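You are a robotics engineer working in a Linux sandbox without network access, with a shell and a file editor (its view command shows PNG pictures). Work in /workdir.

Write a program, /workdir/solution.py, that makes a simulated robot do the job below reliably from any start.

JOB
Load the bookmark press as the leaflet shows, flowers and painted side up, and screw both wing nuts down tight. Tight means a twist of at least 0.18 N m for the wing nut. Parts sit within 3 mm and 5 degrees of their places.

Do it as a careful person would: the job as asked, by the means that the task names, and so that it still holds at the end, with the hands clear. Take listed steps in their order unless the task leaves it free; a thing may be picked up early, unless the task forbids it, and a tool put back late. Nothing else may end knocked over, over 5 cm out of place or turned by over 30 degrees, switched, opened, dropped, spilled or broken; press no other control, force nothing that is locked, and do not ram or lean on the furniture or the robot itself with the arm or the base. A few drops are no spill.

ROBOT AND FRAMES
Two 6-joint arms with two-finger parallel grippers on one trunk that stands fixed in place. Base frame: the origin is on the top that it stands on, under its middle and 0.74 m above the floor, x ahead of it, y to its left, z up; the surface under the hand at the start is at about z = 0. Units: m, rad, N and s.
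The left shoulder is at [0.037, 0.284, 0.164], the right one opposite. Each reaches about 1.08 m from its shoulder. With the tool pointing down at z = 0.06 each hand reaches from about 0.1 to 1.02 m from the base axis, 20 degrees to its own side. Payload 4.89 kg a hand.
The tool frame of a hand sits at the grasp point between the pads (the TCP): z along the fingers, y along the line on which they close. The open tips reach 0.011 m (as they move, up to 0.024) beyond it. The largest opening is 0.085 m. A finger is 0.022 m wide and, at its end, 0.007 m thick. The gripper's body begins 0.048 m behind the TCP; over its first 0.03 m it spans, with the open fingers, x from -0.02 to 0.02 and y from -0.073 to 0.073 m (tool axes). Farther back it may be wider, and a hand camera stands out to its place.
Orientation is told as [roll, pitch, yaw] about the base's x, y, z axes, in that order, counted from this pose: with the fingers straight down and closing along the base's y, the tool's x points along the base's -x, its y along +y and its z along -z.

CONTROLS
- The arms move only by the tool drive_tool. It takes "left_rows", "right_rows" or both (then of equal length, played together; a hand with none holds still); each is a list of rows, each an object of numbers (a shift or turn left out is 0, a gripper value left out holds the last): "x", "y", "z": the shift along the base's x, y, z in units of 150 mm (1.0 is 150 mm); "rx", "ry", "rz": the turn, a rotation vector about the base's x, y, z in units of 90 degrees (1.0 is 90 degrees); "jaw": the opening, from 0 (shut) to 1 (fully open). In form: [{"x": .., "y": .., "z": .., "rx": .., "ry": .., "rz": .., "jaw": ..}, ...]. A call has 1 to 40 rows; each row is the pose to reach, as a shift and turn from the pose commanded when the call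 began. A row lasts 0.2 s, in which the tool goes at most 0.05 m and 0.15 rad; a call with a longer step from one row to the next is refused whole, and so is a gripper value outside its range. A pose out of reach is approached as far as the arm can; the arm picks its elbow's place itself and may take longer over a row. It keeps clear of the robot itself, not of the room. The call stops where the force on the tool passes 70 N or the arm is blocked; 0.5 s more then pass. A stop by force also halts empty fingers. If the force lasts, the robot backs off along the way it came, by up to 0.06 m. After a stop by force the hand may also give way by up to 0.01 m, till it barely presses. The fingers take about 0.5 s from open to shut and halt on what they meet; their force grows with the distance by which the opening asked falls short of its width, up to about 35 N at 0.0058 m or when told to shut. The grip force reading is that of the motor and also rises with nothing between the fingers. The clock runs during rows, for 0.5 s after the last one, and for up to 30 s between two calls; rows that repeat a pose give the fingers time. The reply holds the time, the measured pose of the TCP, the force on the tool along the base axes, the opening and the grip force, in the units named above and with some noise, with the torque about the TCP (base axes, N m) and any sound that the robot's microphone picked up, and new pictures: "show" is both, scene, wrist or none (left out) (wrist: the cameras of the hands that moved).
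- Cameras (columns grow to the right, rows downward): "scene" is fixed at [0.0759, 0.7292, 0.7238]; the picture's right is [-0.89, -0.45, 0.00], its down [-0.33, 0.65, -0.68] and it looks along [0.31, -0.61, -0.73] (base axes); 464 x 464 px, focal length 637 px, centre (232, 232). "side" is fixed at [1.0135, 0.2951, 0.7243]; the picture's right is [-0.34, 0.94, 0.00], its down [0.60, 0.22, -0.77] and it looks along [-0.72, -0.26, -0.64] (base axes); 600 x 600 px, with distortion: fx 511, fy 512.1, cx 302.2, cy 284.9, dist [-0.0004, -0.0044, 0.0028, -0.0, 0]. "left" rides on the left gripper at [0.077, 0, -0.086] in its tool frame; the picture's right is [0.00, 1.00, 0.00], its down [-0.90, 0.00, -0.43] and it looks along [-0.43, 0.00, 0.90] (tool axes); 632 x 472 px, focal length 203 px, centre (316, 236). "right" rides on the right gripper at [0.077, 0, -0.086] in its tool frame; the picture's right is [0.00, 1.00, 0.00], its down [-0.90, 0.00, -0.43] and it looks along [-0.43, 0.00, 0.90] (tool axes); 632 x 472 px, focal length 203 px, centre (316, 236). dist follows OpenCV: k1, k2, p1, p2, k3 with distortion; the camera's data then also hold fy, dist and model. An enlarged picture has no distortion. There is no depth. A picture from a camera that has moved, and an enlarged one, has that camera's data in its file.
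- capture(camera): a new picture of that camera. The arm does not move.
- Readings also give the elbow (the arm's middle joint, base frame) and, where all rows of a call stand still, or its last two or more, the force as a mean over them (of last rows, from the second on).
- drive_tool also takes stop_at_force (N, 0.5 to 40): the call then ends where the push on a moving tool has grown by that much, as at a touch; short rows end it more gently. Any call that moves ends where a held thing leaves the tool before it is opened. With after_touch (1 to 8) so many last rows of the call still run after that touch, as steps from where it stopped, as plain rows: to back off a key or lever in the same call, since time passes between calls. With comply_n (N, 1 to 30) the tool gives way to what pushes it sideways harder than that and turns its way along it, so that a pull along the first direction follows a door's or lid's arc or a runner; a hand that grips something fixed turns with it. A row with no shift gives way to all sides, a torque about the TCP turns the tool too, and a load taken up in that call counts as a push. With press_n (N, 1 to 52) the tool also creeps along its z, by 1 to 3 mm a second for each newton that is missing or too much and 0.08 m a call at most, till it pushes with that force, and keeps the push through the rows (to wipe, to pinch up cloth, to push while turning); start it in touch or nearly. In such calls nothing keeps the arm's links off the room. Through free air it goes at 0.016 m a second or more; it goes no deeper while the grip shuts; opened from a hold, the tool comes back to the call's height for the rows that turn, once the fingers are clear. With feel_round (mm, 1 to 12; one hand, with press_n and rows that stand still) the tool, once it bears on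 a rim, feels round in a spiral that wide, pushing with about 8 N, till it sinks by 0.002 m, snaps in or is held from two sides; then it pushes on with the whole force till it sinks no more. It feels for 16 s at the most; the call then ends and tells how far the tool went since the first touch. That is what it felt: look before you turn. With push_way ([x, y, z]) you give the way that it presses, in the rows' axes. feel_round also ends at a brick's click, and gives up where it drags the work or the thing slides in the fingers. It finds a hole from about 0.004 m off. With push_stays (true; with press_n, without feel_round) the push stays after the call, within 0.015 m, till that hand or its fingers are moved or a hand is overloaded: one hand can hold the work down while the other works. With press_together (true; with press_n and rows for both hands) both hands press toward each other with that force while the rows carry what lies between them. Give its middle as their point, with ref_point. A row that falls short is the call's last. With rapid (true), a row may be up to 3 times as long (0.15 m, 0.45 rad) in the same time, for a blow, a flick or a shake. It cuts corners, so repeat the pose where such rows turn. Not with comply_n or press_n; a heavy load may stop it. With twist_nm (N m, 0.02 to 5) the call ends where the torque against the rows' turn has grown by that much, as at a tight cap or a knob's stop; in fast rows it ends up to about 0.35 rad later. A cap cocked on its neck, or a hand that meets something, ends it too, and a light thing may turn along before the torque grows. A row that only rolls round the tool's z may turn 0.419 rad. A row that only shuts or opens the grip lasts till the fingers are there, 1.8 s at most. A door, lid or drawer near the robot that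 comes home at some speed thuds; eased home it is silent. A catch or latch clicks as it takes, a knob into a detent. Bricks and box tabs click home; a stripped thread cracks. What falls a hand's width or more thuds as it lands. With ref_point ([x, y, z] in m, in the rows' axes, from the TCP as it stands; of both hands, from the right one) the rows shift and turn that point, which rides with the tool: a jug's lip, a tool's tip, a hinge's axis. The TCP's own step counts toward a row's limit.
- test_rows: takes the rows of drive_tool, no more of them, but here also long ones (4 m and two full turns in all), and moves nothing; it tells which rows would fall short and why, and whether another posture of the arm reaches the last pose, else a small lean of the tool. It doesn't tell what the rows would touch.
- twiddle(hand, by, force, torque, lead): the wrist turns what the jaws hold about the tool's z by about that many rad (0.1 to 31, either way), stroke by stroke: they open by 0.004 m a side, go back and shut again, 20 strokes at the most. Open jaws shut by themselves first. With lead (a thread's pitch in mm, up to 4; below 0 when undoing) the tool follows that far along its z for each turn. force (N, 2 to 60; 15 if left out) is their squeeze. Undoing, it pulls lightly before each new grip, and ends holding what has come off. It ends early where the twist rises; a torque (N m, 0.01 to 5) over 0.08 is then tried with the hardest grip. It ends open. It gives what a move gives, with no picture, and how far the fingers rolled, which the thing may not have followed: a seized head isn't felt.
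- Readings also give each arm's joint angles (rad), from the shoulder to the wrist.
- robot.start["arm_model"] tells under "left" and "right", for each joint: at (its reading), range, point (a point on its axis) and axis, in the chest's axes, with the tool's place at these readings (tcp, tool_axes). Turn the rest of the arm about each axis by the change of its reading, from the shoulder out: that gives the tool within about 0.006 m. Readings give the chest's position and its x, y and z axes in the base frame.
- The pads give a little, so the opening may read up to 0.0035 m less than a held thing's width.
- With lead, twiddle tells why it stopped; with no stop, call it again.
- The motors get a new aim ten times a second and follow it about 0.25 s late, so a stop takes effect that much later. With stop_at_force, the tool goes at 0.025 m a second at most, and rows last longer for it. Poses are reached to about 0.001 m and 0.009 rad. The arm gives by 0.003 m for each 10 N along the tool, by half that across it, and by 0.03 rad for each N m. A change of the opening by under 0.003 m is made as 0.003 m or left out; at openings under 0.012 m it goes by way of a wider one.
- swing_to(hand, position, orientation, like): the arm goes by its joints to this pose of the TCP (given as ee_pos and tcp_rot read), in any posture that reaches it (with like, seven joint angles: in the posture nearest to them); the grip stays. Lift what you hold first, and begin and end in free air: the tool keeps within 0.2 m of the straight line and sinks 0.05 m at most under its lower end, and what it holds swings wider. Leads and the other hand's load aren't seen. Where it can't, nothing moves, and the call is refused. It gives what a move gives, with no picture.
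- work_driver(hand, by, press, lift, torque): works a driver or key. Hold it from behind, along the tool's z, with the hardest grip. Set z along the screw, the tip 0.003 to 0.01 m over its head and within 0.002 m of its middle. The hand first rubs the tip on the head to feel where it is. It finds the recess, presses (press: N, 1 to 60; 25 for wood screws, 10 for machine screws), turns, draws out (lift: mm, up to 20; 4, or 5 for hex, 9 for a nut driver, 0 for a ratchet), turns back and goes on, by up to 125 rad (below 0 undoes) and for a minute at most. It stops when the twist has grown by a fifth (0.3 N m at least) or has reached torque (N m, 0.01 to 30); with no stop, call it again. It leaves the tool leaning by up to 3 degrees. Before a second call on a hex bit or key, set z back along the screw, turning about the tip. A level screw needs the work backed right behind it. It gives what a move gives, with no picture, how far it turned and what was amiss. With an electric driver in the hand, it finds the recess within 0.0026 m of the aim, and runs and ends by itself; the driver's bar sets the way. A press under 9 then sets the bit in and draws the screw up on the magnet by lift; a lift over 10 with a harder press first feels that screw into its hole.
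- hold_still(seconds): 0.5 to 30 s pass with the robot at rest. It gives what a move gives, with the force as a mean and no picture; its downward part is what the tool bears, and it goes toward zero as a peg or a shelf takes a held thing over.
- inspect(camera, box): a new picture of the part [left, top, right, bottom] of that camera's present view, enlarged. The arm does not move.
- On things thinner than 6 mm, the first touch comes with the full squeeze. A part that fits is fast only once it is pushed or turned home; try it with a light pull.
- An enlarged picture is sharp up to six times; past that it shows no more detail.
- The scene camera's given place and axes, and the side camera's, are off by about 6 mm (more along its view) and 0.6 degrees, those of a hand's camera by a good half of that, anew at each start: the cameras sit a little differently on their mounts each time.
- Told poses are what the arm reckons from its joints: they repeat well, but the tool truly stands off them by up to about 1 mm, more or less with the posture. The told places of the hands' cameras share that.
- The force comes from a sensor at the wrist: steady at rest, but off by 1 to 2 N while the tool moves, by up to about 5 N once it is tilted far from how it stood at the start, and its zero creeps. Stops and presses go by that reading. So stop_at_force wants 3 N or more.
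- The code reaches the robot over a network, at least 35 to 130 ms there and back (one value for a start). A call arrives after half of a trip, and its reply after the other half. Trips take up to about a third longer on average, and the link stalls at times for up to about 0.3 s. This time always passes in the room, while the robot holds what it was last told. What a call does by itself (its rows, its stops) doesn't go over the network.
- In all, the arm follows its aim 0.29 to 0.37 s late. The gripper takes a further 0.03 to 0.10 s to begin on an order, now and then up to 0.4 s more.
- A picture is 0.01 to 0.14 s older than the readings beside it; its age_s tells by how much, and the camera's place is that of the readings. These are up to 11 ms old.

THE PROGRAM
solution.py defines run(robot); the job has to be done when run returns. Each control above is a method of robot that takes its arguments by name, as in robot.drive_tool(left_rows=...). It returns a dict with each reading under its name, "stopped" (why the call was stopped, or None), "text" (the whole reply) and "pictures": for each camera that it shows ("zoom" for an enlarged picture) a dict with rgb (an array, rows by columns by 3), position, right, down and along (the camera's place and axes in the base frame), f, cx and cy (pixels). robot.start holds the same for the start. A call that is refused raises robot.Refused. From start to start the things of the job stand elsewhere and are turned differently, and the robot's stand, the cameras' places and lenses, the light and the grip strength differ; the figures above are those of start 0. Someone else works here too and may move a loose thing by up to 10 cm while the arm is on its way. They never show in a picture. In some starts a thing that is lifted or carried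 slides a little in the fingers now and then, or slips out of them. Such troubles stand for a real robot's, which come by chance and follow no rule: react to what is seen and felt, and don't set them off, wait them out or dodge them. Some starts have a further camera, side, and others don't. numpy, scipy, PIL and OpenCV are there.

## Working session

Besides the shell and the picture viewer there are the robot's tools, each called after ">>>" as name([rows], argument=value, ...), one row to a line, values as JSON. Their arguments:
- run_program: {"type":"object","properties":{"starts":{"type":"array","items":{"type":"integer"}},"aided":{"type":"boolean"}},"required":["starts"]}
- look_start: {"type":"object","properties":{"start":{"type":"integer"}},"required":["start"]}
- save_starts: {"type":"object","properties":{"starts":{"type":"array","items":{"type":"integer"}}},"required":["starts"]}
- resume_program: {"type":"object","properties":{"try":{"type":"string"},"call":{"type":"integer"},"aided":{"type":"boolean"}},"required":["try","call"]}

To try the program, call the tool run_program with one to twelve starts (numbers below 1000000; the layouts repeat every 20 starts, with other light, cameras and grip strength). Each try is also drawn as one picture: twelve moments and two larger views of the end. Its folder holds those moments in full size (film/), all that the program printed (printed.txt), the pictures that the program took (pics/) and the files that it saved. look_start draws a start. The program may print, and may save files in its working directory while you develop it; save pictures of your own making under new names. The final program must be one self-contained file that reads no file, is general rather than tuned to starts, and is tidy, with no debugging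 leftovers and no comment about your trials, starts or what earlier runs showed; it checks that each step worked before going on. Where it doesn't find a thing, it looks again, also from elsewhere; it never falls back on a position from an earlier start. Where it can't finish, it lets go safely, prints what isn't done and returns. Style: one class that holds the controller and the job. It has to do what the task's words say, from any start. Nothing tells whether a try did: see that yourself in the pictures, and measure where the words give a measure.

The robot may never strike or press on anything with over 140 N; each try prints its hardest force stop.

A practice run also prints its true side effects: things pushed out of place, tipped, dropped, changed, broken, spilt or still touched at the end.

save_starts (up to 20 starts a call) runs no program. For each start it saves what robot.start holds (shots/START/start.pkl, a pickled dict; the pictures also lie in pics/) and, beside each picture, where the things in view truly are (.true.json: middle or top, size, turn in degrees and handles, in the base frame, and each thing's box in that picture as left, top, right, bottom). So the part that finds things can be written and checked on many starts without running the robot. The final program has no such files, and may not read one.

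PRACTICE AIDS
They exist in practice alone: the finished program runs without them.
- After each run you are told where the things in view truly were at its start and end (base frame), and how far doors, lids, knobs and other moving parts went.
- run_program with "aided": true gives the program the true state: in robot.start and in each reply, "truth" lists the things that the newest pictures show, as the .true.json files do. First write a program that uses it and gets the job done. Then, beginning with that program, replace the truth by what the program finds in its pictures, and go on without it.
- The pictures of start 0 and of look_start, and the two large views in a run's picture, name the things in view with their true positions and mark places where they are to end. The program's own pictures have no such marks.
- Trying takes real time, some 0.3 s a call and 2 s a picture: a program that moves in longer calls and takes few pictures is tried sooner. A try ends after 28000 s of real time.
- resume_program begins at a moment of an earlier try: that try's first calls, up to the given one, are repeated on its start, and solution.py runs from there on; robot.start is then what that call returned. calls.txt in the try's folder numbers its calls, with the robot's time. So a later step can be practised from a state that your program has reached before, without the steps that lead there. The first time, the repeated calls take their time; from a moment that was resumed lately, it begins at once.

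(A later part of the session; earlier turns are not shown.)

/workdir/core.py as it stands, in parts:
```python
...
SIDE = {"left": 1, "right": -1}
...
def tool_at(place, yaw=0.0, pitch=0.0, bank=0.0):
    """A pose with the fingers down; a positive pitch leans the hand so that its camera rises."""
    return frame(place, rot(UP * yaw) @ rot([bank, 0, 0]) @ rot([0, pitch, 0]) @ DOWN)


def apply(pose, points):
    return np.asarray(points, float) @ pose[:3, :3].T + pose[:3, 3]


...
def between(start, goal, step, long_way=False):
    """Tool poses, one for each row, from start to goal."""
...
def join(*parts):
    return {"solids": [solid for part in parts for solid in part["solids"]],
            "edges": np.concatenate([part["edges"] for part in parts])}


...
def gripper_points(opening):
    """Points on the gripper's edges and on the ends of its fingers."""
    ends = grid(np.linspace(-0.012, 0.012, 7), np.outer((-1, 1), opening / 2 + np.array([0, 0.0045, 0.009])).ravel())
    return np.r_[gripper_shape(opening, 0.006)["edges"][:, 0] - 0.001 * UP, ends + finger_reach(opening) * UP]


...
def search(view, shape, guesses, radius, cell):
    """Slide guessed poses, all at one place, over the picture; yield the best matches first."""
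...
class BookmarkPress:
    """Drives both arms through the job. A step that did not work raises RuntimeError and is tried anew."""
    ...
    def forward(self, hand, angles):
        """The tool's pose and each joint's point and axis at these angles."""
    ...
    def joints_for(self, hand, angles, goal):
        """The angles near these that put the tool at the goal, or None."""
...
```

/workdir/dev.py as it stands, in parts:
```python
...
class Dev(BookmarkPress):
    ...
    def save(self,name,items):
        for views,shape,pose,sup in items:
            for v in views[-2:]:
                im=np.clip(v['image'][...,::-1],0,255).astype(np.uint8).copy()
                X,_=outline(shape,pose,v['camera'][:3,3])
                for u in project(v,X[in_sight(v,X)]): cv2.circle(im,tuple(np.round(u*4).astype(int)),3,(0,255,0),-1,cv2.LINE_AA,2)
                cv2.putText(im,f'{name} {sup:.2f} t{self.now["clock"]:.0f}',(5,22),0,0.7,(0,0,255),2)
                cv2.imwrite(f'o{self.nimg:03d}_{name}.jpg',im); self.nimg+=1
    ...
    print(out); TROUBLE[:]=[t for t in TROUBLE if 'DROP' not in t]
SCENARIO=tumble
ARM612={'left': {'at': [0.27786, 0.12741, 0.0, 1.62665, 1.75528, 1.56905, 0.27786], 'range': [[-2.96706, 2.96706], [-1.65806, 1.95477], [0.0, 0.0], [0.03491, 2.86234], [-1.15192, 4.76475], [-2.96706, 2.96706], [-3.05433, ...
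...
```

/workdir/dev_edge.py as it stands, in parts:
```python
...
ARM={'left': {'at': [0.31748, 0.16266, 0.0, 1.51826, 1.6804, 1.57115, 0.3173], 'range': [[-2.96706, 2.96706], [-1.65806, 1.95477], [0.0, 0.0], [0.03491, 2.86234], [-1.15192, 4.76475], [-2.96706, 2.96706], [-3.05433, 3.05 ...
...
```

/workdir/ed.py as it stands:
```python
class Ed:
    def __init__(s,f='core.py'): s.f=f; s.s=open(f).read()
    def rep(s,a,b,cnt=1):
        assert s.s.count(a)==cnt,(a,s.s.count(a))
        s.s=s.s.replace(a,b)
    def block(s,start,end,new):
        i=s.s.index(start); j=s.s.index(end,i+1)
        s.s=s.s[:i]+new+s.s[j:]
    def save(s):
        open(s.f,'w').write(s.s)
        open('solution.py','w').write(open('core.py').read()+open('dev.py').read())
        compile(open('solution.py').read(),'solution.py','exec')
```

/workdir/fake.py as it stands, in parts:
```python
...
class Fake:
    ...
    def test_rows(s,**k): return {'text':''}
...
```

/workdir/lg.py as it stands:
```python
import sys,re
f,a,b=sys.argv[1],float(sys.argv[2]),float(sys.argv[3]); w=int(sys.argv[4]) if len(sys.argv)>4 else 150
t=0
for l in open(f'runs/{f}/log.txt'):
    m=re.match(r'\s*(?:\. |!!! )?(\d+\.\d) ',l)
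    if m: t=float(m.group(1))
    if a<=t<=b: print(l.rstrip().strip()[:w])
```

>>> run_program(starts=[801,808,813,815], aided=true)

```text
start 801: the program ran to its end; ended at 1907 s after 1417 calls; force stops 0; side effects: none; picture: runs/074_start801/film.png
truly, at the start (base frame, m): bookmark press base middle [0.302, 0.061, 0.031], turned -112.0 degrees; corrugated card middle [0.313, 0.275, 0.021], turned 0.0 degrees; pansy blotter middle [0.334, -0.338, 0.022], turned 4.0 degrees; corrugated card middle [0.329, -0.254, 0.021], turned 4.0 degrees; daisy blotter middle [0.314, 0.443, 0.022], turned 0.0 degrees; corrugated card middle [0.314, 0.359, 0.021], turned 0.0 degrees; painted press board middle [0.324, -0.17, 0.025], turned 4.0 degrees; wing nut middle [0.102, 0.225, 0.007], turned -131.0 degrees; wing nut middle [0.37, -0.081, 0.007], turned 98.0 degrees; bookmark press leaflet middle [0.563, 0.036, 0.133], turned -88.0 degrees; pencil sharpener crank middle [0.887, -0.21, 0.119], turned to -0.0 degrees (shut 0.0, open 360.0); brush washer plug middle [0.774, 0.2, 0.06], turned 90.0 degrees; card rest board middle [0.281, 0.359, 0.01], turned -90.0 degrees; brush washer cord middle [0.813, 0.195, 0.009]; paint tube middle [0.89, -0.07, 0.064], turned 80.0 degrees; bud vase middle [0.8, 0.0, 0.067], turned 0.0 degrees
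truly, at the end (base frame, m): bookmark press base middle [0.302, 0.062, 0.031], turned -113.0 degrees; corrugated card middle [0.301, 0.062, 0.04], turned 67.0 degrees; pansy blotter middle [0.301, 0.063, 0.026], turned 67.0 degrees; corrugated card middle [0.301, 0.062, 0.022], turned 67.0 degrees; daisy blotter middle [0.301, 0.062, 0.035], turned 67.0 degrees; corrugated card middle [0.301, 0.062, 0.031], turned 67.0 degrees; painted press board middle [0.301, 0.062, 0.048], turned 67.0 degrees; wing nut middle [0.332, 0.134, 0.068], turned 6.0 degrees; wing nut middle [0.272, -0.01, 0.068], turned -175.0 degrees; bookmark press leaflet middle [0.563, 0.036, 0.133], turned -88.0 degrees; blotter rest board middle [0.293, -0.258, 0.01], turned -87.0 degrees; card rest board middle [0.286, 0.359, 0.01], turned -103.0 degrees
truly, parts that move: pencil sharpener crank turns from 0 (shut) to 360 (open) degrees: -0 at the start, -0 to -0 on the way, -0 at the end
[(10, 4), (5, 4)]
715 set_down: the left hand does not hold its part; 942 see_held_nut: the wing nut is not seen in the ; 1116 see_held_nut: the wing nut is not seen in the; 1202 take_nut: the left hand does not hold its par; 1237 see_held_nut: the wing nut is not seen in the; 1292 take_nut: the right hand does not hold its pa; 1748 take_nut: the

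start 808: the program ran to its end; ended at 1836 s after 1368 calls; force stops 1, the hardest at 248 N; side effects: fp left is still touched; picture: runs/074_start808/film.png
truly, at the start (base frame, m): bookmark press base middle [0.261, -0.128, 0.031], turned -155.0 degrees; corrugated card middle [0.332, 0.104, 0.021], turned 6.0 degrees; pansy blotter middle [0.317, -0.481, 0.022], turned -6.0 degrees; corrugated card middle [0.325, -0.397, 0.021], turned -6.0 degrees; daisy blotter middle [0.316, 0.271, 0.022], turned 6.0 degrees; corrugated card middle [0.324, 0.187, 0.021], turned 6.0 degrees; painted press board middle [0.333, -0.313, 0.025], turned -6.0 degrees; wing nut middle [0.361, 0.004, 0.007], turned -10.0 degrees; wing nut middle [0.196, -0.42, 0.016], turned -82.0 degrees; bookmark press leaflet middle [0.568, -0.1, 0.133], turned -91.0 degrees; card rest board middle [0.291, 0.184, 0.01], turned -84.0 degrees; blotter rest board middle [0.292, -0.394, 0.01], turned -96.0 degrees
truly, at the end (base frame, m): bookmark press base middle [0.261, -0.128, 0.031], turned -156.0 degrees; corrugated card middle [0.261, -0.127, 0.031], turned 24.0 degrees; pansy blotter middle [0.262, -0.127, 0.026], turned 24.0 degrees; corrugated card middle [0.262, -0.127, 0.022], turned 24.0 degrees; daisy blotter middle [0.261, -0.128, 0.035], turned 24.0 degrees; corrugated card middle [0.261, -0.128, 0.04], turned 24.0 degrees; painted press board middle [0.261, -0.128, 0.048], turned 24.0 degrees; wing nut middle [0.332, -0.096, 0.068], turned 4.0 degrees; wing nut middle [0.377, 0.078, 0.006], turned 149.0 degrees; card rest board middle [0.32, 0.207, 0.009], turned -84.0 degrees; bookmark press leaflet middle [0.569, -0.1, 0.133], turned -92.0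 degrees; brush washer plug middle [0.774, 0.05, 0.06], turned 90.0 degrees; brush washer cord middle [0.813, 0.045, 0.009]
^^^^
  File "solution.py", line 684, in let_go
    self.rise(hand, TRAVEL_Z)
    ~~~~~~~~~^^^^^^^^^^^^^^^^
  File "solution.py", line 589, in rise
    self.move(hand, shifted(self.pose(hand), UP * max(0, height - self.pose(hand)[2, 3])))
    ~~~~~~~~~^^^^^^^^^^^^^^^^^^^^^^^^^^^^^^^^^^^^^^^^^^^^^^^^^^^^^^^^^^^^^^^^^^^^^^^^^^^^^
  File "solution.py", line 586, in move
    self.go(hand, self.route(hand, [goal]))
    ~~~~~~~^^^^^^^^^^^^^^^^^^^^^^^^^^^^^^^^
  File "solution.py", line 573, in go
    raise RuntimeError(f"the {hand} hand has no clear way")
RuntimeError: the left hand has no clear way

LEANT 1836; LEANT 1835; LEANT 1834; LEANT 1833; LEANT 1832; LEANT 1830; LEANT 1829; LEANT 1828; LEANT 1827; LEANT 1826; LEANT 1825; LEANT 1824; LEANT 1822; LEANT 1821; LEANT 1820; LEANT 1819; LEANT 1818; LEANT 1817; LEANT 1816; LEANT 1814; LEANT 1813; LEANT 1812; LEANT 1811; LEANT 1810; LEANT 1809; LEANT 1808; LEANT 1806; LEANT

start 813: the program ran to its end; ended at 3918 s after 2746 calls; force stops 0; side effects: none; picture: runs/074_start813/film.png
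truly, at the start (base frame, m): bookmark press base middle [0.332, 0.079, 0.031], turned -82.0 degrees; corrugated card middle [0.376, 0.26, 0.021], turned -1.0 degrees; pansy blotter middle [0.363, -0.317, 0.022], turned 20.0 degrees; corrugated card middle [0.334, -0.238, 0.021], turned 20.0 degrees; daisy blotter middle [0.378, 0.428, 0.022], turned -1.0 degrees; corrugated card middle [0.377, 0.344, 0.021], turned -1.0 degrees; painted press board middle [0.306, -0.159, 0.025], turned 20.0 degrees; wing nut middle [0.172, 0.196, 0.007], turned 88.0 degrees; wing nut middle [0.239, -0.349, 0.016], turned 21.0 degrees; bookmark press leaflet middle [0.611, 0.044, 0.133], turned -90.0 degrees; pencil sharpener crank middle [0.937, -0.21, 0.119], turned to -0.0 degrees (shut 0.0, open 360.0); card rest board middle [0.344, 0.344, 0.01], turned -91.0 degrees; brush washer plug middle [0.824, 0.2, 0.06], turned 90.0 degrees; brush washer cord middle [0.863, 0.195, 0.009]; paint tube middle [0.94, -0.07, 0.064], turned 80.0 degrees; bud vase middle [0.85, 0.0, 0.067], turned 0.0 degrees
truly, at the end (base frame, m): bookmark press base middle [0.332, 0.079, 0.031], turned -82.0 degrees; corrugated card middle [0.331, 0.079, 0.04], turned -82.0 degrees; pansy blotter middle [0.332, 0.079, 0.026], turned -82.0 degrees; corrugated card middle [0.332, 0.079, 0.022], turned -82.0 degrees; daisy blotter middle [0.331, 0.079, 0.035], turned -82.0 degrees; corrugated card middle [0.332, 0.079, 0.031], turned -82.0 degrees; painted press board middle [0.332, 0.079, 0.048], turned -82.0 degrees; wing nut middle [0.372, 0.428, 0.016], turned 180.0 degrees; wing nut middle [0.241, -0.348, 0.016], turned 21.0 degrees; card rest board middle [0.344, 0.344, 0.01], turned -91.0 degrees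; flower ring base middle [0.252, 0.455, -0.148], turned -90.0 degrees
truly, parts that move: pencil sharpener crank turns from 0 (shut) to 360 (open) degrees: -0 at the start, -0 to -0 on the way, -0 at the end
['FAILED the wing nut could not be stood up']
1162 fasten: the wing nut could not be stood up; 1412 fasten: the wing nut could not be stood up; 1664 fasten: the wing nut could not be stood up; 1917 fasten: the wing nut could not be stood up; 2160 fasten: the wing nut could not be stood up; 2408 fasten: the wing nut could not be stood up; 2652 fasten: the wing nut could not

start 815: the program ran to its end; ended at 3141 s after 2233 calls; force stops 0; side effects: none; picture: runs/074_start815/film.png
truly, at the start (base frame, m): bookmark press base middle [0.273, 0.019, 0.031], turned 37.0 degrees; corrugated card middle [0.371, 0.247, 0.021], turned 2.0 degrees; pansy blotter middle [0.368, -0.319, 0.022], turned 4.0 degrees; corrugated card middle [0.362, -0.235, 0.021], turned 4.0 degrees; daisy blotter middle [0.365, 0.415, 0.022], turned 2.0 degrees; corrugated card middle [0.368, 0.331, 0.021], turned 2.0 degrees; painted press board middle [0.357, -0.152, 0.025], turned 4.0 degrees; wing nut middle [0.423, 0.473, 0.007], turned -22.0 degrees; wing nut middle [0.213, -0.34, 0.016], turned -10.0 degrees; bookmark press leaflet middle [0.597, 0.019, 0.133], turned -91.0 degrees; brush washer plug middle [0.824, 0.2, 0.06], turned 90.0 degrees; blotter rest board middle [0.329, -0.238, 0.01], turned -86.0 degrees; card rest board middle [0.335, 0.33, 0.01], turned -88.0 degrees; bud vase middle [0.85, 0.0, 0.067], turned 0.0 degrees
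truly, at the end (base frame, m): bookmark press base middle [0.272, 0.02, 0.031], turned 38.0 degrees; corrugated card middle [0.272, 0.02, 0.031], turned 38.0 degrees; pansy blotter middle [0.272, 0.02, 0.026], turned 38.0 degrees; corrugated card middle [0.272, 0.02, 0.022], turned 38.0 degrees; daisy blotter middle [0.272, 0.02, 0.035], turned 38.0 degrees; corrugated card middle [0.272, 0.02, 0.04], turned 38.0 degrees; painted press board middle [0.272, 0.02, 0.048], turned 37.0 degrees; wing nut middle [0.36, 0.416, 0.016], turned 0.0 degrees; wing nut middle [0.328, 0.378, 0.018], turned 121.0 degrees; card rest board middle [0.335, 0.33, 0.01], turned -88.0 degrees; lid rest board middle [0.555, 0.15, -0.164], turned -90.0 degrees
['FAILED the wing nut could not be stood up']
189 slip_on: row 13 (right hand): SLIP; the comman; 704 see_held_nut: the wing nut is not seen in the ; 793 see_held_nut: the wing nut is not seen in the ; 796 set_down: row 11 (left hand): SLIP; the comman; 829 see_held_nut: the wing nut is not seen in the ; 1052 fasten: the wing nut could not be stood up; 1292 fasten: the wing
```

```bash
cd /workdir; grep -n "LEANT\|leant\|passed\|blocked" runs/074_start808/log.txt | head -5 | cut -c1-330; n=$(grep -n "leant\|passed\|blocked" runs/074_start808/log.txt | head -1 | cut -d: -f1); sed -n "$((n-32)),$((n+8))p" runs/074_start808/log.txt | cut -c1-260
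```

```text
773:       . 1800.4 {} row 1 (left hand): the force on the tool passed its limit a [0.3749, 0.1245, 0.0723] -1.351 F [66.5, -10.8, -96.6] Mz 0.8 w 0.0581 []
778:       . 1805.2 {} row 1 (left hand): the arm was blocked (forearm on somethin [0.4241, 0.1094, 0.0683] -1.077 F [4.8, -0.3, 0.3] Mz 0.61 w 0.0851 ['the left forearm leant on something, up to 710 N']
780: . 1806.4 {}  [0.379, -0.3295, 0.45] 0.004 F [0.0, 0.3, 0.4] Mz 0.03 w 0.0851 ['the left forearm leant on something, up to 46 N']
784:       . 1807.5 {}  [0.4194, 0.1076, 0.0714] -1.089 F [4.0, -1.5, 3.2] Mz 0.58 w 0.0851 ['the left forearm leant on something, up to 48 N']
786: . 1808.7 {}  [0.3791, -0.3295, 0.45] 0.004 F [-0.1, 0.1, 0.6] Mz 0.03 w 0.0851 ['the left forearm leant on something, up to 48 N']
         TRUTH pansy blotter (0.262, -0.127, 0.026) 24.0 0
         TRUTH corrugated card (0.262, -0.127, 0.022) 24.0 0
         TRUTH daisy blotter (0.261, -0.128, 0.035) 24.0 0
         TRUTH corrugated card (0.261, -0.128, 0.04) 24.0 0
         TRUTH painted press board (0.261, -0.128, 0.048) 24.0 0
         TRUTH wing nut (0.332, -0.096, 0.068) 4.0 0
       -> best_nut  ([332.6 -96.0 67.1 h4.3 t0.3] 0.5679) [0.57, 0.57, 0.57, 0.57] 
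     -> examine  ([332.6 -96.0 67.1 h4.3 t0.3] 0.5679)  
   -> see_nut_on_bolt  [332.6 -96.0 67.1 h4.3 t0.3]  
 1713.1 fasten
   1713.1 find_nut
     PRESS 1753.0 [261.3 -127.3 0.0 h24.5 t0.0] 0.45 0.33
     -> steel_spots  ([0.242  0.0087 0.01  ] [ 0.263  -0.1293  0.064 ] [ 0.131  -0.4173  0.01  ] [ 0.332  -0.0933  0.064 ] [ 0.08   -0.4833  0.01  ] [ 0.083  -0.3663  0.01  ])  
     1753.0 examine [0.242  0.0087 0.01  ] ((0 0) (180 0) (30 0) (30 -19) (30 19) (30 -40))
       -> best_nut  ([240.1 7.7 9.3 h103.7 t1.7] 0.5203) [0.52, 0.52, 0.49, 0.45] 
     -> examine  ([240.1 7.7 9.3 h103.7 t1.7] 0.5203)  
   -> find_nut  [240.1 7.7 9.1 h103.7 t1.7]  
   1765.0 take_nut [240.1 7.7 9.1 h103.7 t1.7]
     pinches 36 [(-97, 178), (-97, 178), (-67, 178), (-67, 178)] roll 1
     -> best_nut  ([239.9 7.7 9.1 h103.8 t0.9] 0.6178) [0.62, 0.62] 
     . 1779.4 {'stop_at_force': 3}  [0.2403, 0.0074, 0.0308] 0.241 F [-0.2, -1.5, 0.6] Mz 0.01 w 0.04 []
     HOLD 0.0318 40.6 4.2
       -> best_nut  ([239.4 7.7 98.8 h103.8 t0.3] 0.6701) [0.67, 0.67, 0.43, 0.41] 
     -> see_held_nut  [0.3 0.1 21.4 h89.8 t179.8] [0.67, 0.67, 0.43, 0.41] 
   -> take_nut  (left [0.3 0.1 21.4 h89.8 t179.8])  
   . 1795.5 {'stop_at_force': 3}  [0.3514, 0.1241, 0.0371] -2.169 F [2.8, -0.3, 3.0] Mz 0.36 w 0.0318 []
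DROP 1796.8
 !!! 1796.8 fasten DROP
 . 1798.1 {}  [0.351, 0.1235, 0.0974] -2.171 F [2.9, -1.1, 1.3] Mz 0.41 w 0.0455 ['left hand out of reach, approached as far as the arm can: row 3 (row 3: the arm would meet the robot']
 1799.2 fasten
   1799.2 find_nut
     1799.2 examine [0.369  0.1351 0.017 ] ((0 0) (180 0) (30 0) (30 -19) (30 19) (30 -40))
       . 1800.4 {} row 1 (left hand): the force on the tool passed its limit a [0.3749, 0.1245, 0.0723] -1.351 F [66.5, -10.8, -96.6] Mz 0.8 w 0.0581 []
     !!! 1800.4 examine the left hand has no clear way
 1802.1 fasten
   1802.1 find_nut
     1802.1 examine [0.369  0.1351 0.017 ] ((0 0) (180 0) (30 0) (30 -19) (30 19) (30 -40))
       . 1805.2 {} row 1 (left hand): the arm was blocked (forearm on somethin [0.4241, 0.1094, 0.0683] -1.077 F [4.8, -0.3, 0.3] Mz 0.61 w 0.0851 ['the left forearm leant on something, up to 710 N']
     !!! 1805.2 examine the left hand has no clear way
 . 1806.4 {}  [0.379, -0.3295, 0.45] 0.004 F [0.0, 0.3, 0.4] Mz 0.03 w 0.0851 ['the left forearm leant on something, up to 46 N']
 1806.4 fasten
```

```bash
cd /workdir && python3 lg.py 074_start813 860 1060 170 | grep -v "see_board\|examine\|find_nut$" | head -60; echo; python3 lg.py 074_start815 660 1000 170 | grep -v "see_board\|examine\|find_nut$\|best_nut" | head -70
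```

```text
865.9 take_nut [373.2 428.9 18.0 h91.2 t1.0]
pinches 36 [(-96, 179), (-96, 179), (-66, 179), (-66, 179)] roll 1
-> best_nut  ([373.2 428.7 18.2 h91.1 t1.0] 0.6455) [0.65, 0.65]
. 880.7 {'stop_at_force': 3}  [0.3733, 0.4284, 0.0407] 0.019 F [-0.2, 0.1, 0.5] Mz 0.0 w 0.04 []
HOLD 0.0318 18.2 9.1
-> best_nut  ([372.7 429.2 97.0 h90.9 t0.7] 0.6436) [0.64, 0.64, 0.4, 0.36]
-> see_held_nut  [-0.1 0.1 22.4 h90.0 t179.6] [0.64, 0.64, 0.4, 0.36]
-> take_nut  (left [-0.1 0.1 22.4 h90.0 t179.6])
. 899.0 {'stop_at_force': 3}  [0.4032, 0.3187, 0.0382] -0.016 F [-1.6, 0.1, 3.1] Mz 0.15 w 0.0318 []
DROP 900.4
!!! 900.4 fasten DROP
903.1 fasten
TRUTH wing nut (0.391, 0.311, 0.016) 126.0 90
-> best_nut  ([390.3 311.9 16.4 h125.7 t89.8] 0.5831) [0.58, 0.58, 0.58, 0.58]
-> find_nut  [390.3 311.9 15.8 h125.7 t89.8]
913.8 take_nut [390.3 311.9 15.8 h125.7 t89.8]
pinches 15 [(37, 90), (52, 100), (68, 90), (71, 110)] roll -18
-> best_nut  ([390.4 312.3 16.0 h125.9 t89.9] 0.6463) [0.65, 0.62]
. 928.2 {'stop_at_force': 3} row 12 (left hand): F by as muc [0.387, 0.3173, 0.0337] -0.945 F [0.1, 0.7, 0.5] Mz -0.03 w 0.0403 []
HOLD 0.0181 19.5 9.3
-> best_nut  ([390.7 312.3 99.8 h125.4 t90.6] 0.729) [0.73, 0.69, 0.55, 0.53]
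-> see_held_nut  [-0.2 0.1 20.9 h0.4 t89.4] [0.73, 0.69, 0.55, 0.53]
-> take_nut  (left [-0.2 0.1 20.9 h0.4 t89.4])
938.6 set_down left [-0.2 0.1 20.9 h0.4 t89.4]
. 945.7 {'stop_at_force': 3} row 13 (left hand): F by as muc [0.369, 0.4285, 0.0369] -0.002 F [0.7, 0.0, 0.2] Mz 0.0 w 0.0181 []
TRUTH wing nut (0.372, 0.428, 0.016) 180.0 90
-> best_nut  ([370.8 428.6 15.8 h-179.8 t89.5] 0.5833) [0.58, 0.58, 0.58, 0.58]
-> find_nut  [370.8 428.6 15.9 h-179.8 t89.5]
958.2 take_nut [370.8 428.6 15.9 h-179.8 t89.5]
pinches 20 [(35, 91), (52, 101), (68, 91), (68, 91)] roll 18
-> best_nut  ([371.1 428.6 15.9 h-180.0 t89.8] 0.6425) [0.64, 0.64]
. 974.1 {'stop_at_force': 3} row 12 (left hand): F by as muc [0.3775, 0.4283, 0.0343] 0.002 F [0.1, 0.2, 1.9] Mz 0.02 w 0.04 []
HOLD 0.0181 18.7 4.3
-> best_nut  ([370.9 428.2 100.2 h179.8 t91.7] 0.7195) [0.72, 0.62, 0.61, 0.56]
-> see_held_nut  [0.4 0.0 20.9 h0.3 t87.7] [0.72, 0.62, 0.61, 0.56]
-> take_nut  (left [0.4 0.0 20.9 h0.3 t87.7])
979.6 set_down left [0.4 0.0 20.9 h0.3 t87.7]
. 985.2 {'stop_at_force': 3} row 12 (left hand): F by as muc [0.3699, 0.4284, 0.0371] 0.002 F [0.3, -0.1, 0.8] Mz 0.01 w 0.0181 []
TRUTH wing nut (0.372, 0.428, 0.016) -180.0 90
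-> best_nut  ([371.0 428.5 15.2 h179.5 t89.8] 0.4616) [0.46, 0.46, 0.46, 0.46]
-> find_nut  [371.0 428.5 15.8 h179.5 t89.8]
997.6 take_nut [371.0 428.5 15.8 h179.5 t89.8]
pinches 26 [(33, 90), (41, 100), (52, 110), (65, 90)] roll 16
-> best_nut  ([371.3 428.6 15.7 h179.7 t90.2] 0.6024) [0.6, 0.6]
. 1013.3 {'stop_at_force': 3} row 13 (left hand): F by as muc [0.3759, 0.4285, 0.0339] -0.005 F [-0.2, -0.3, 1.3] Mz 0.01 w 0.0407 []
HOLD 0.0181 19.3 4.3
-> best_nut  ([370.5 428.4 100.3 h179.4 t92.0] 0.7358) [0.74, 0.72, 0.59, 0.56]
-> see_held_nut  [-0.0 0.1 20.5 h0.3 t87.8] [0.74, 0.72, 0.59, 0.56]
-> take_nut  (left [-0.0 0.1 20.5 h0.3 t87.8])
1018.8 set_down left [-0.0 0.1 20.5 h0.3 t87.8]
. 1024.2 {'stop_at_force': 3} row 12 (left hand): F by as muc [0.3685, 0.4284, 0.0365] 0.005 F [0.8, 0.5, 0.6] Mz -0.02 w 0.0181 []
TRUTH wing nut (0.368, 0.428, 0.016) -180.0 90
-> best_nut  ([367.0 428.5 15.4 h-179.4 t89.5] 0.6126) [0.61, 0.59, 0.59, 0.58]
-> find_nut  [367.0 428.5 15.9 h-179.4 t89.5]
1036.9 take_nut [367.0 428.5 15.9 h-179.4 t89.5]
pinches 24 [(32, 91), (42, 101), (54, 111), (65, 91)] roll -16
-> best_nut  ([367.2 428.1 15.9 h-179.4 t89.5] 0.5859) [0.59, 0.57]
. 1058.2 {'stop_at_force': 3}  [0.3617, 0.4281, 0.0338] 0.009 F [-0.3, -0.1, 1.2] Mz -0.01 w 0.04 []
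HOLD 0.0181 19.2 5.0
-> best_nut  ([365.8 427.7 99.0 h-179.5 t89.9] 0.7178) [0.72, 0.65, 0.53, 0.43]

!!! 660.6 fasten DROP
663.1 fasten
TRUTH wing nut (0.258, 0.462, 0.007) -149.0 90
-> find_nut  [257.5 462.1 6.9 h32.3 t92.2]
673.9 take_nut [257.5 462.1 6.9 h32.3 t92.2]
pinches 0 [] roll 17
. 697.7 {'stop_at_force': 3} row 12 (left hand): F by as muc [0.2617, 0.4662, 0.0287] 1.838 F [0.2, 0.2, 1.9] Mz 0.02 w 0.0401 []
HOLD 0.0139 36.7 4.7
!!! 703.6 see_held_nut the wing nut is not seen in the hand
-> take_nut  (left [3.1 -1.5 23.6 h-109.1 t93.7])
703.6 set_down left [3.1 -1.5 23.6 h-109.1 t93.7]
. 712.7 {'stop_at_force': 3} row 13 (left hand): F by as muc [0.3799, 0.4166, 0.0279] 0.019 F [-2.6, -0.9, 2.2] Mz -0.1 w 0.0139 []
TRUTH wing nut (0.357, 0.415, 0.018) 148.0 0
-> find_nut  [357.7 415.1 18.0 h148.4 t0.7]
726.7 take_nut [357.7 415.1 18.0 h148.4 t0.7]
pinches 36 [(-96, 179), (-96, 179), (-66, 179), (-66, 179)] roll 0
. 743.1 {'stop_at_force': 3}  [0.3578, 0.4152, 0.0409] 1.017 F [0.2, 0.5, 0.1] Mz 0.0 w 0.0405 []
HOLD 0.032 36.6 4.3
-> see_held_nut  [0.5 -0.1 22.9 h89.9 t178.7] [0.66, 0.65, 0.4, 0.34]
-> take_nut  (left [0.5 -0.1 22.9 h89.9 t178.7])
. 757.8 {'stop_at_force': 3} row 15 (left hand): F by as muc [0.3567, 0.3766, 0.0406] -0.557 F [-5.4, -1.8, 0.7] Mz -0.72 w 0.032 []
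DROP 759.1
!!! 759.1 fasten DROP
761.6 fasten
TRUTH wing nut (0.353, 0.388, 0.015) 19.0 118
-> find_nut  [353.1 387.9 14.5 h19.1 t118.2]
771.4 take_nut [353.1 387.9 14.5 h19.1 t118.2]
pinches 16 [(82, 82), (121, 62), (128, 62), (143, 72)] roll -1
. 787.2 {'stop_at_force': 3} row 12 (left hand): F by as muc [0.3557, 0.3821, 0.0344] 1.904 F [-1.4, -0.4, 1.4] Mz -0.06 w 0.0401 []
HOLD 0.032 33.9 4.2
!!! 792.6 see_held_nut the wing nut is not seen in the hand
-> take_nut  (left [1.1 0.3 21.8 h-90.0 t81.5])
792.6 set_down left [1.1 0.3 21.8 h-90.0 t81.5]
. 795.7 {} row 11 (left hand): the held thing left the tool [0.3646, 0.3952, 0.1198] 1.127 F [-1.7, 0.1, 1.4] Mz -0.02 w 0.0068 []
!!! 795.7 set_down stopped in row 11 (left hand): the held thing left the tool; the commanded pose is now the measured one
799.4 fasten
TRUTH wing nut (0.336, 0.397, 0.015) -4.0 118
-> find_nut  [336.2 397.0 14.5 h-4.1 t117.2]
808.3 take_nut [336.2 397.0 14.5 h-4.1 t117.2]
pinches 0 [] roll 2
. 823.5 {'stop_at_force': 3} row 12 (left hand): F by as muc [0.3392, 0.3977, 0.032] 0.267 F [0.0, 0.3, 1.2] Mz 0.01 w 0.0401 []
HOLD 0.0201 37.5 4.3
!!! 829.1 see_held_nut the wing nut is not seen in the hand
-> take_nut  (left [3.0 0.2 19.1 h-160.4 t62.6])
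829.1 set_down left [3.0 0.2 19.1 h-160.4 t62.6]
. 834.6 {'stop_at_force': 3} row 12 (left hand): F by as muc [0.3606, 0.415, 0.0335] 0.002 F [0.6, 0.8, 0.9] Mz 0.02 w 0.0201 []
TRUTH wing nut (0.36, 0.414, 0.015) 0.0 118
-> find_nut  [360.3 413.9 15.1 h-3.4 t115.5]
846.9 take_nut [360.3 413.9 15.1 h-3.4 t115.5]
pinches 20 [(74, 75), (86, 85), (116, 84), (123, 74)] roll 5
. 864.4 {'stop_at_force': 3} row 12 (left hand): F by as muc [0.3603, 0.4109, 0.0333] 1.513 F [-0.4, 0.6, 1.0] Mz 0.0 w 0.0408 []
HOLD 0.0323 36.6 4.7
-> see_held_nut  [0.2 0.3 20.3 h-90.5 t70.7] [0.69, 0.67, 0.52, 0.46]
-> take_nut  (left [0.2 0.3 20.3 h-90.5 t70.7])
870.2 set_down left [0.2 0.3 20.3 h-90.5 t70.7]
. 880.1 {'stop_at_force': 3} row 14 (left hand): F by as muc [0.3571, 0.4091, 0.0353] -1.569 F [-0.3, -0.1, 1.1] Mz 0.0 w 0.032 []
TRUTH wing nut (0.355, 0.415, 0.016) -177.0 90
-> find_nut  [355.3 414.6 15.8 h-176.9 t89.9]
892.5 take_nut [355.3 414.6 15.8 h-176.9 t89.9]
pinches 20 [(35, 90), (49, 100), (66, 110), (67, 90)] roll -17
. 913.9 {'stop_at_force': 3}  [0.3493, 0.4141, 0.0341] 0.052 F [-0.7, 1.1, 3.4] Mz -0.06 w 0.0401 []
HOLD 0.018 29.0 10.1
-> see_held_nut  [-0.0 -0.0 20.1 h0.1 t89.2] [0.73, 0.68, 0.48, 0.47]
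-> take_nut  (right [-0.0 -0.0 20.1 h0.1 t89.2])
924.0 set_down right [-0.0 -0.0 20.1 h0.1 t89.2]
. 932.8 {'stop_at_force': 3} row 12 (right hand): F by as mu [0.3602, -0.32, 0.037] -0.002 F [0.0, 0.4, 1.6] Mz 0.01 w 0.018 []
TRUTH wing nut (0.362, -0.32, 0.016) 180.0 90
-> find_nut  [362.1 -319.7 15.9 h179.5 t89.4]
945.1 take_nut [362.1 -319.7 15.9 h179.5 t89.4]
pinches 20 [(35, 91), (52, 101), (67, 91), (68, 91)] roll 18
```

```bash
cd /workdir && awk '$2>=1783 && $2<=1803' runs/074_start808/calls.txt | tr '\n' ';'; grep -c "out of reach, approached" runs/0[4-7]*/log.txt | grep -v ":0" | head -20; grep -h "out of reach, approached" runs/0[4-7]*/log.txt | cut -c1-260 | head -20
cat > e1.py <<'EOF'
from ed import Ed
s=open('dev.py').read()
s=s.replace("SCENARIO=tumble","""def short(d):
    h='left'; R=d.robot
    def brief_text(r): return ' | '.join(l[:230] for l in r['text'].split('\\n') if l and not l.startswith(('left_','right_','chest','clock')))[:520]
    print(d.now['left_ee_pos'],d.now['left_tcp_rot'],d.now['left_joint angles'],[k for k in d.now if not k.startswith(('left_','right_'))])
    for name,rows in (('still',[{}]),('jaw',[{'jaw':1.0}]*2),('down',[{'z':-0.1},{'z':-0.2}]),('up',[{'z':0.05},{'z':0.1}])):
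        r=R.test_rows(left_rows=rows); print(name,list(r),brief_text(r))
SCENARIO=short""")
open('dev.py','w').write(s)
Ed().save()
EOF
python3 e1.py
```

```text
1330 1783.6 s drive_tool;1331 1783.7 s capture;1332 1783.8 s inspect;1333 1784.3 s test_rows;1334 1791.6 s drive_tool;1335 1795.5 s drive_tool;1336 1796.8 s drive_tool;1337 1798.1 s drive_tool;1338 1799.2 s drive_tool;1339 1800.4 s drive_tool;1340 1802.1 s drive_tool;runs/074_start801/log.txt:1
runs/074_start808/log.txt:1
runs/074_start815/log.txt:1
     . 1200.5 {'stop_at_force': 3}  [0.3043, 0.4484, 0.0329] -1.567 F [0.6, 0.1, 2.2] Mz -0.01 w 0.04 ['left hand out of reach, approached as far as the arm can: row 12 (row 12: the arm would meet the rob']
 . 1798.1 {}  [0.351, 0.1235, 0.0974] -2.171 F [2.9, -1.1, 1.3] Mz 0.41 w 0.0455 ['left hand out of reach, approached as far as the arm can: row 3 (row 3: the arm would meet the robot']
     . 1795.9 {'stop_at_force': 3}  [0.3455, -0.2716, 0.0358] 0.0 F [-1.2, 1.5, 0.2] Mz -0.04 w 0.0258 ['right hand out of reach, approached as far as the arm can: row 13 (row 13: the arm would meet the ro']
```

>>> resume_program(try="074_start808", call=1338, aided=true)

```text
start 808: the program ran to its end; ended at 1800 s after 6 calls; force stops 0; side effects: none; picture: runs/075_start808/film.png
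truly, at the start (base frame, m): bookmark press base middle [0.261, -0.128, 0.031], turned -155.0 degrees; corrugated card middle [0.332, 0.104, 0.021], turned 6.0 degrees; pansy blotter middle [0.317, -0.481, 0.022], turned -6.0 degrees; corrugated card middle [0.325, -0.397, 0.021], turned -6.0 degrees; daisy blotter middle [0.316, 0.271, 0.022], turned 6.0 degrees; corrugated card middle [0.324, 0.187, 0.021], turned 6.0 degrees; painted press board middle [0.333, -0.313, 0.025], turned -6.0 degrees; wing nut middle [0.361, 0.004, 0.007], turned -10.0 degrees; wing nut middle [0.196, -0.42, 0.016], turned -82.0 degrees; bookmark press leaflet middle [0.568, -0.1, 0.133], turned -91.0 degrees; card rest board middle [0.291, 0.184, 0.01], turned -84.0 degrees; blotter rest board middle [0.292, -0.394, 0.01], turned -96.0 degrees
truly, at the end (base frame, m): bookmark press base middle [0.261, -0.128, 0.031], turned -156.0 degrees; corrugated card middle [0.261, -0.127, 0.031], turned 24.0 degrees; pansy blotter middle [0.262, -0.127, 0.026], turned 24.0 degrees; corrugated card middle [0.262, -0.127, 0.022], turned 24.0 degrees; daisy blotter middle [0.261, -0.128, 0.035], turned 24.0 degrees; corrugated card middle [0.261, -0.128, 0.04], turned 24.0 degrees; painted press board middle [0.261, -0.128, 0.048], turned 24.0 degrees; wing nut middle [0.332, -0.096, 0.068], turned 4.0 degrees; wing nut middle [0.361, 0.13, 0.015], turned 120.0 degrees; card rest board middle [0.304, 0.221, 0.01], turned -85.0 degrees; bookmark press leaflet middle [0.568, -0.1, 0.133], turned -91.0 degrees; brush washer plug middle [0.774, 0.05, 0.06], turned 90.0 degrees
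[0.3512, 0.1235, 0.0973] [0.373, 1.236, -2.17] [1.028, 0.429, 0.0, 2.356, 2.676, 2.827, -1.328] ['stopped', 'text', 'clock', "right joints allow a turn about the tool's z of", 'chest position', 'chest axes', 'truth', 'pictures', 'arm_model']
still ['stopped', 'text', 'every row is in reach', 'truth', 'pictures'] every row is in reach
jaw ['stopped', 'text', 'every row is in reach', 'truth', 'pictures'] every row is in reach
down ['stopped', 'text', 'every row is in reach', 'truth', 'pictures'] every row is in reach
up ['stopped', 'text', 'left hand would fall short', 'truth', 'pictures'] left hand would fall short: row 1, 2 (row 1: the arm would meet the robot's body; short by 0.007 m and 0.0 rad; no clear posture reaches the last pose from here; it does with the tool turned by [0.052, 0.07, 0.244] rad about the b
```

```bash
cd /workdir && python3 lg.py 074_start801 1180 1210 260 | grep -v "see_board\|examine\|TRUTH" | head -20; python3 lg.py 074_start815 1785 1802 260 | grep -v "see_board\|examine\|TRUTH" | head; head -c 1500 runs/074_start808/tests.txt
```

```text
1181.0 take_nut [303.9 442.6 15.9 h-179.8 t89.2]
pinches 26 [(31, 91), (38, 101), (48, 111), (63, 91)] roll -16
-> best_nut  ([303.8 442.6 15.7 h179.0 t89.7] 0.6366) [0.64, 0.64]
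. 1200.5 {'stop_at_force': 3}  [0.3043, 0.4484, 0.0329] -1.567 F [0.6, 0.1, 2.2] Mz -0.01 w 0.04 ['left hand out of reach, approached as far as the arm can: row 12 (row 12: the arm would meet the rob']
. 1202.4 {} row 4 (left hand): the held thing left the tool [0.304, 0.4488, 0.035] -1.567 F [-0.5, -0.6, 2.0] Mz -0.02 w 0.0265 []
HOLD 0.0265 1.1 1.9
!!! 1202.4 take_nut the left hand does not hold its part
1206.3 fasten
1206.3 find_nut
-> best_nut  ([308.1 447.6 14.7 h-171.7 t117.3] 0.6053) [0.61, 0.6, 0.6, 0.6]
-> find_nut  [308.1 447.6 14.5 h-171.7 t117.3]
1785.8 set_down right [-5.1 1.8 18.6 h132.9 t64.1]
. 1795.9 {'stop_at_force': 3}  [0.3455, -0.2716, 0.0358] 0.0 F [-1.2, 1.5, 0.2] Mz -0.04 w 0.0258 ['right hand out of reach, approached as far as the arm can: row 13 (row 13: the arm would meet the ro']
!!! 1795.9 set_down the right hand fell short of its goal
1797.0 put_back right
TEST 567.0 left hand would fall short: row 13, 14, 15, 16, 17 (row 13: the arm would meet the robot's body; short by 0.003 m and 0.105 rad; no clear posture reaches the last pose from here; it does with the tool turned by [0.052, 0.07, 0.244] rad about the base axes)
TEST 567.0 left hand would fall short: row 16, 17, 18, 19, 20 (row 16: the arm would meet the robot's body; short by 0.006 m and 0.105 rad; no clear posture reaches the last pose from here; it does with the tool turned by [0.052, 0.07, 0.244] rad about the base axes)
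TEST 567.0 left hand would fall short: row 14, 15, 16, 17, 18, 19 (row 14: the arm would meet the robot's body; short by 0.012 m and 0.157 rad; no clear posture reaches the last pose from here; it does with the tool turned by [-0.087, 0.14, -0.209] rad about the base axes)
TEST 567.0 left hand would fall short: row 16, 17, 18, 19, 20, 21, 22 (row 16: the arm would meet the robot's body; short by 0.008 m and 0.105 rad; no clear posture reaches the last pose from here; it does with the tool turned by [-0.087, 0.14, -0.209] rad about the base axes)
TEST 784.3 left hand would fall short: row 10, 11 (row 10: the arm would meet the robot's body; short by 0.005 m and 0.0 rad; no clear posture reaches the last pose from here; it does with the tool turned by [0.0, 0.262, 0.0] rad about the base axes)
TEST 784.3 left hand would fall short: row 14, 15 (row 14: the arm would meet the robot's body; short by 0.005 m and 0.0 rad; no clear posture reaches the last p
```

```bash
cd /workdir && cat > e1.py <<'EOF'
from ed import Ed
s=open('dev.py').read()
s=s.replace("SCENARIO=short","""def short2(d):
    R=d.robot
    def do(name,rows):
        r=R.drive_tool(left_rows=rows); print(name,r['left_ee_pos'],r['left_tcp_rot'][2],r['left_joint angles'][3:],(r['stopped'] or '')[:40],'SHORT'*('out of reach' in r['text']),[k for k in r if 'reach' in k or 'short' in k])
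        return r['stopped']
    for name,rows in STEPS:
        if do(name,rows): break
STEPS=(('still',[{}]*2),('down',[{'z':-0.07},{'z':-0.14},{'z':-0.14}]),('open',[{'jaw':1.0}]*2),('up',[{'z':0.1},{'z':0.2},{'z':0.3}]),('still',[{}]*2),('half',[{'jaw':0.53}]*2),('up',[{'z':0.1},{'z':0.2}]),('open',[{'jaw':1.0}]*2))
SCENARIO=short2""")
open('dev.py','w').write(s)
Ed().save()
EOF
python3 e1.py
```

```text
(no output)
```

>>> resume_program(try="074_start808", call=1338, aided=true)

```text
start 808: the program ran to its end; ended at 1804 s after 5 calls; force stops 1, the hardest at 239 N; side effects: fp left is still touched; picture: runs/076_start808/film.png
truly, at the start (base frame, m): bookmark press base middle [0.261, -0.128, 0.031], turned -155.0 degrees; corrugated card middle [0.332, 0.104, 0.021], turned 6.0 degrees; pansy blotter middle [0.317, -0.481, 0.022], turned -6.0 degrees; corrugated card middle [0.325, -0.397, 0.021], turned -6.0 degrees; daisy blotter middle [0.316, 0.271, 0.022], turned 6.0 degrees; corrugated card middle [0.324, 0.187, 0.021], turned 6.0 degrees; painted press board middle [0.333, -0.313, 0.025], turned -6.0 degrees; wing nut middle [0.361, 0.004, 0.007], turned -10.0 degrees; wing nut middle [0.196, -0.42, 0.016], turned -82.0 degrees; bookmark press leaflet middle [0.568, -0.1, 0.133], turned -91.0 degrees; card rest board middle [0.291, 0.184, 0.01], turned -84.0 degrees; blotter rest board middle [0.292, -0.394, 0.01], turned -96.0 degrees
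truly, at the end (base frame, m): bookmark press base middle [0.261, -0.128, 0.031], turned -156.0 degrees; corrugated card middle [0.261, -0.127, 0.031], turned 24.0 degrees; pansy blotter middle [0.262, -0.127, 0.026], turned 24.0 degrees; corrugated card middle [0.262, -0.127, 0.022], turned 24.0 degrees; daisy blotter middle [0.261, -0.128, 0.035], turned 24.0 degrees; corrugated card middle [0.261, -0.128, 0.04], turned 24.0 degrees; painted press board middle [0.261, -0.128, 0.048], turned 24.0 degrees; wing nut middle [0.332, -0.096, 0.068], turned 4.0 degrees; wing nut middle [0.373, 0.126, 0.015], turned 122.0 degrees; card rest board middle [0.313, 0.213, 0.01], turned -81.0 degrees; bookmark press leaflet middle [0.568, -0.1, 0.133], turned -91.0 degrees; brush washer plug middle [0.774, 0.05, 0.06], turned 90.0 degrees; brush washer cord middle [0.813, 0.045, 0.009]
still [0.3512, 0.1235, 0.0974] -2.17 [2.356, 2.676, 2.827, -1.328]   []
down [0.3506, 0.1239, 0.0761] -2.17 [2.36, 2.742, 2.827, -1.325]   []
open [0.38, 0.1237, 0.0433] -1.339 [2.299, 2.967, 3.005, -1.14] stopped in row 1 (left hand): the force   []
```

```bash
cd /workdir && cat > t_self.py <<'EOF'
import numpy as np,core as C,re,ast,itertools
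src=open('dev.py').read(); ARM=ast.literal_eval(re.search(r'^ARM612=(.*)$',src,re.M)[1])
d=C.BookmarkPress.__new__(C.BookmarkPress); d.arms=ARM; d.now={'chest position':[0,0,0.164],'chest axes':np.eye(3)}
def dist(hand,q,opening):
    tool,P,A=d.forward(hand,np.array(q)); G=C.apply(tool,C.gripper_points(opening))
    out=[]
    for a,b in ((P[3],P[4]),(P[1],P[3]),(P[0]*[1,1,0],P[0])):
        t=np.clip((G-a)@(b-a)/((b-a)@(b-a)),0,1); out.append(np.linalg.norm(G-a-t[:,None]*(b-a),axis=1).min())
    return np.round(out,3)
for q in ([1.028,0.429,0,2.356,2.676,2.827,-1.328],[1.028,0.429+0.06,0,2.36,2.742,2.827,-1.325],[1.028,0.5,0,2.299,2.967,3.005,-1.14]):
    print(q,[dist('left',q,o) for o in (0.032,0.0455,0.06,0.085)])
for hand in C.SIDE:
  for yaw,pitch in ((0,0),(90,0),(0,70),(-90,20),(-90,35),(-90,50),(-90,60),(-90,70),(90,70),(180,50),(-135,50),(-45,50)):
    for x,y in ((0.33,0.42),(0.30,0.2)):
        q=np.array(ARM[hand]['at']); s=C.SIDE[hand]; T0=d.forward(hand,q)[0]
        for T in C.between(T0,C.tool_at([x,y*s,0.04],yaw*C.DEG*s,pitch*C.DEG),0.03):
            q=d.joints_for(hand,q,T)
            if q is None: break
        if hand=='left' or pitch==70: print(hand,yaw,pitch,(x,y),None if q is None else (q[3:].round(2),dist(hand,q,0.085)))
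EOF
python3 t_self.py
```

```text
[1.028, 0.429, 0, 2.356, 2.676, 2.827, -1.328] [array([0.048, 0.326, 0.358]), array([0.048, 0.326, 0.353]), array([0.048, 0.326, 0.346]), array([0.048, 0.326, 0.334])]
[1.028, 0.489, 0, 2.36, 2.742, 2.827, -1.325] [array([0.048, 0.324, 0.357]), array([0.048, 0.324, 0.352]), array([0.048, 0.324, 0.345]), array([0.048, 0.324, 0.333])]
[1.028, 0.5, 0, 2.299, 2.967, 3.005, -1.14] [array([0.042, 0.325, 0.377]), array([0.042, 0.325, 0.377]), array([0.042, 0.325, 0.377]), array([0.042, 0.325, 0.367])]
left 0 0 (0.33, 0.42) (array([ 2.71,  2.39,  1.57, -0.52]), array([0.144, 0.178, 0.23 ]))
left 0 0 (0.3, 0.2) (array([2.58, 2.46, 1.57, 0.32]), array([0.142, 0.247, 0.265]))
left 90 0 (0.33, 0.42) (array([2.71, 2.39, 1.57, 1.05]), array([0.141, 0.167, 0.197]))
left 90 0 (0.3, 0.2) (array([2.58, 2.46, 1.57, 1.89]), array([0.145, 0.225, 0.261]))
left 0 70 (0.33, 0.42) (array([ 1.99,  1.3 ,  1.83, -0.1 ]), array([0.116, 0.26 , 0.259]))
left 0 70 (0.3, 0.2) (array([1.93, 1.26, 1.4 , 0.06]), array([0.152, 0.276, 0.282]))
left -90 20 (0.33, 0.42) (array([ 2.71,  2.61,  1.91, -1.78]), array([0.109, 0.197, 0.197]))
left -90 20 (0.3, 0.2) (array([ 2.42,  2.27,  1.87, -1.  ]), array([0.128, 0.267, 0.271]))
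left -90 35 (0.33, 0.42) (array([ 2.68,  2.66,  2.18, -1.55]), array([0.087, 0.221, 0.198]))
left -90 35 (0.3, 0.2) (array([ 2.29,  2.05,  2.04, -0.81]), array([0.116, 0.29 , 0.277]))
left -90 50 (0.33, 0.42) (array([ 2.63,  2.58,  2.42, -1.29]), array([0.073, 0.241, 0.198]))
left -90 50 (0.3, 0.2) (array([ 2.16,  1.8 ,  2.17, -0.61]), array([0.104, 0.304, 0.278]))
left -90 60 (0.33, 0.42) (array([ 2.59,  2.42,  2.56, -1.09]), array([0.069, 0.248, 0.198]))
left -90 60 (0.3, 0.2) (array([ 2.07,  1.61,  2.23, -0.46]), array([0.095, 0.308, 0.278]))
left -90 70 (0.33, 0.42) (array([ 2.52,  2.17,  2.68, -0.82]), array([0.071, 0.255, 0.199]))
left -90 70 (0.3, 0.2) (array([ 1.99,  1.41,  2.27, -0.31]), array([0.087, 0.307, 0.279]))
left 90 70 (0.33, 0.42) (array([2.41, 1.53, 1.12, 0.18]), array([0.174, 0.149, 0.199]))
left 90 70 (0.3, 0.2) (array([2.77, 1.87, 0.7 , 0.44]), array([0.202, 0.119, 0.206]))
left 180 50 (0.33, 0.42) None
left 180 50 (0.3, 0.2) None
left -135 50 (0.33, 0.42) None
left -135 50 (0.3, 0.2) (array([ 2.53,  2.65,  2.44, -1.4 ]), array([0.07 , 0.284, 0.253]))
left -45 50 (0.33, 0.42) (array([ 2.29,  1.82,  2.15, -0.58]), array([0.104, 0.255, 0.224]))
left -45 50 (0.3, 0.2) (array([ 2.01,  1.54,  1.79, -0.19]), array([0.12 , 0.311, 0.311]))
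right 0 70 (0.33, 0.42) (array([ 1.99,  1.3 ,  1.83, -0.1 ]), array([0.116, 0.26 , 0.259]))
right 0 70 (0.3, 0.2) (array([1.93, 1.26, 1.4 , 0.06]), array([0.152, 0.276, 0.282]))
right -90 70 (0.33, 0.42) (array([ 2.52,  2.17,  2.68, -0.82]), array([0.071, 0.255, 0.199]))
right -90 70 (0.3, 0.2) (array([ 1.98,  1.41,  2.27, -0.31]), array([0.087, 0.307, 0.279]))
right 90 70 (0.33, 0.42) (array([2.41, 1.53, 1.12, 0.18]), array([0.174, 0.149, 0.199]))
right 90 70 (0.3, 0.2) (array([2.77, 1.87, 0.7 , 0.44]), array([0.202, 0.119, 0.206]))
```

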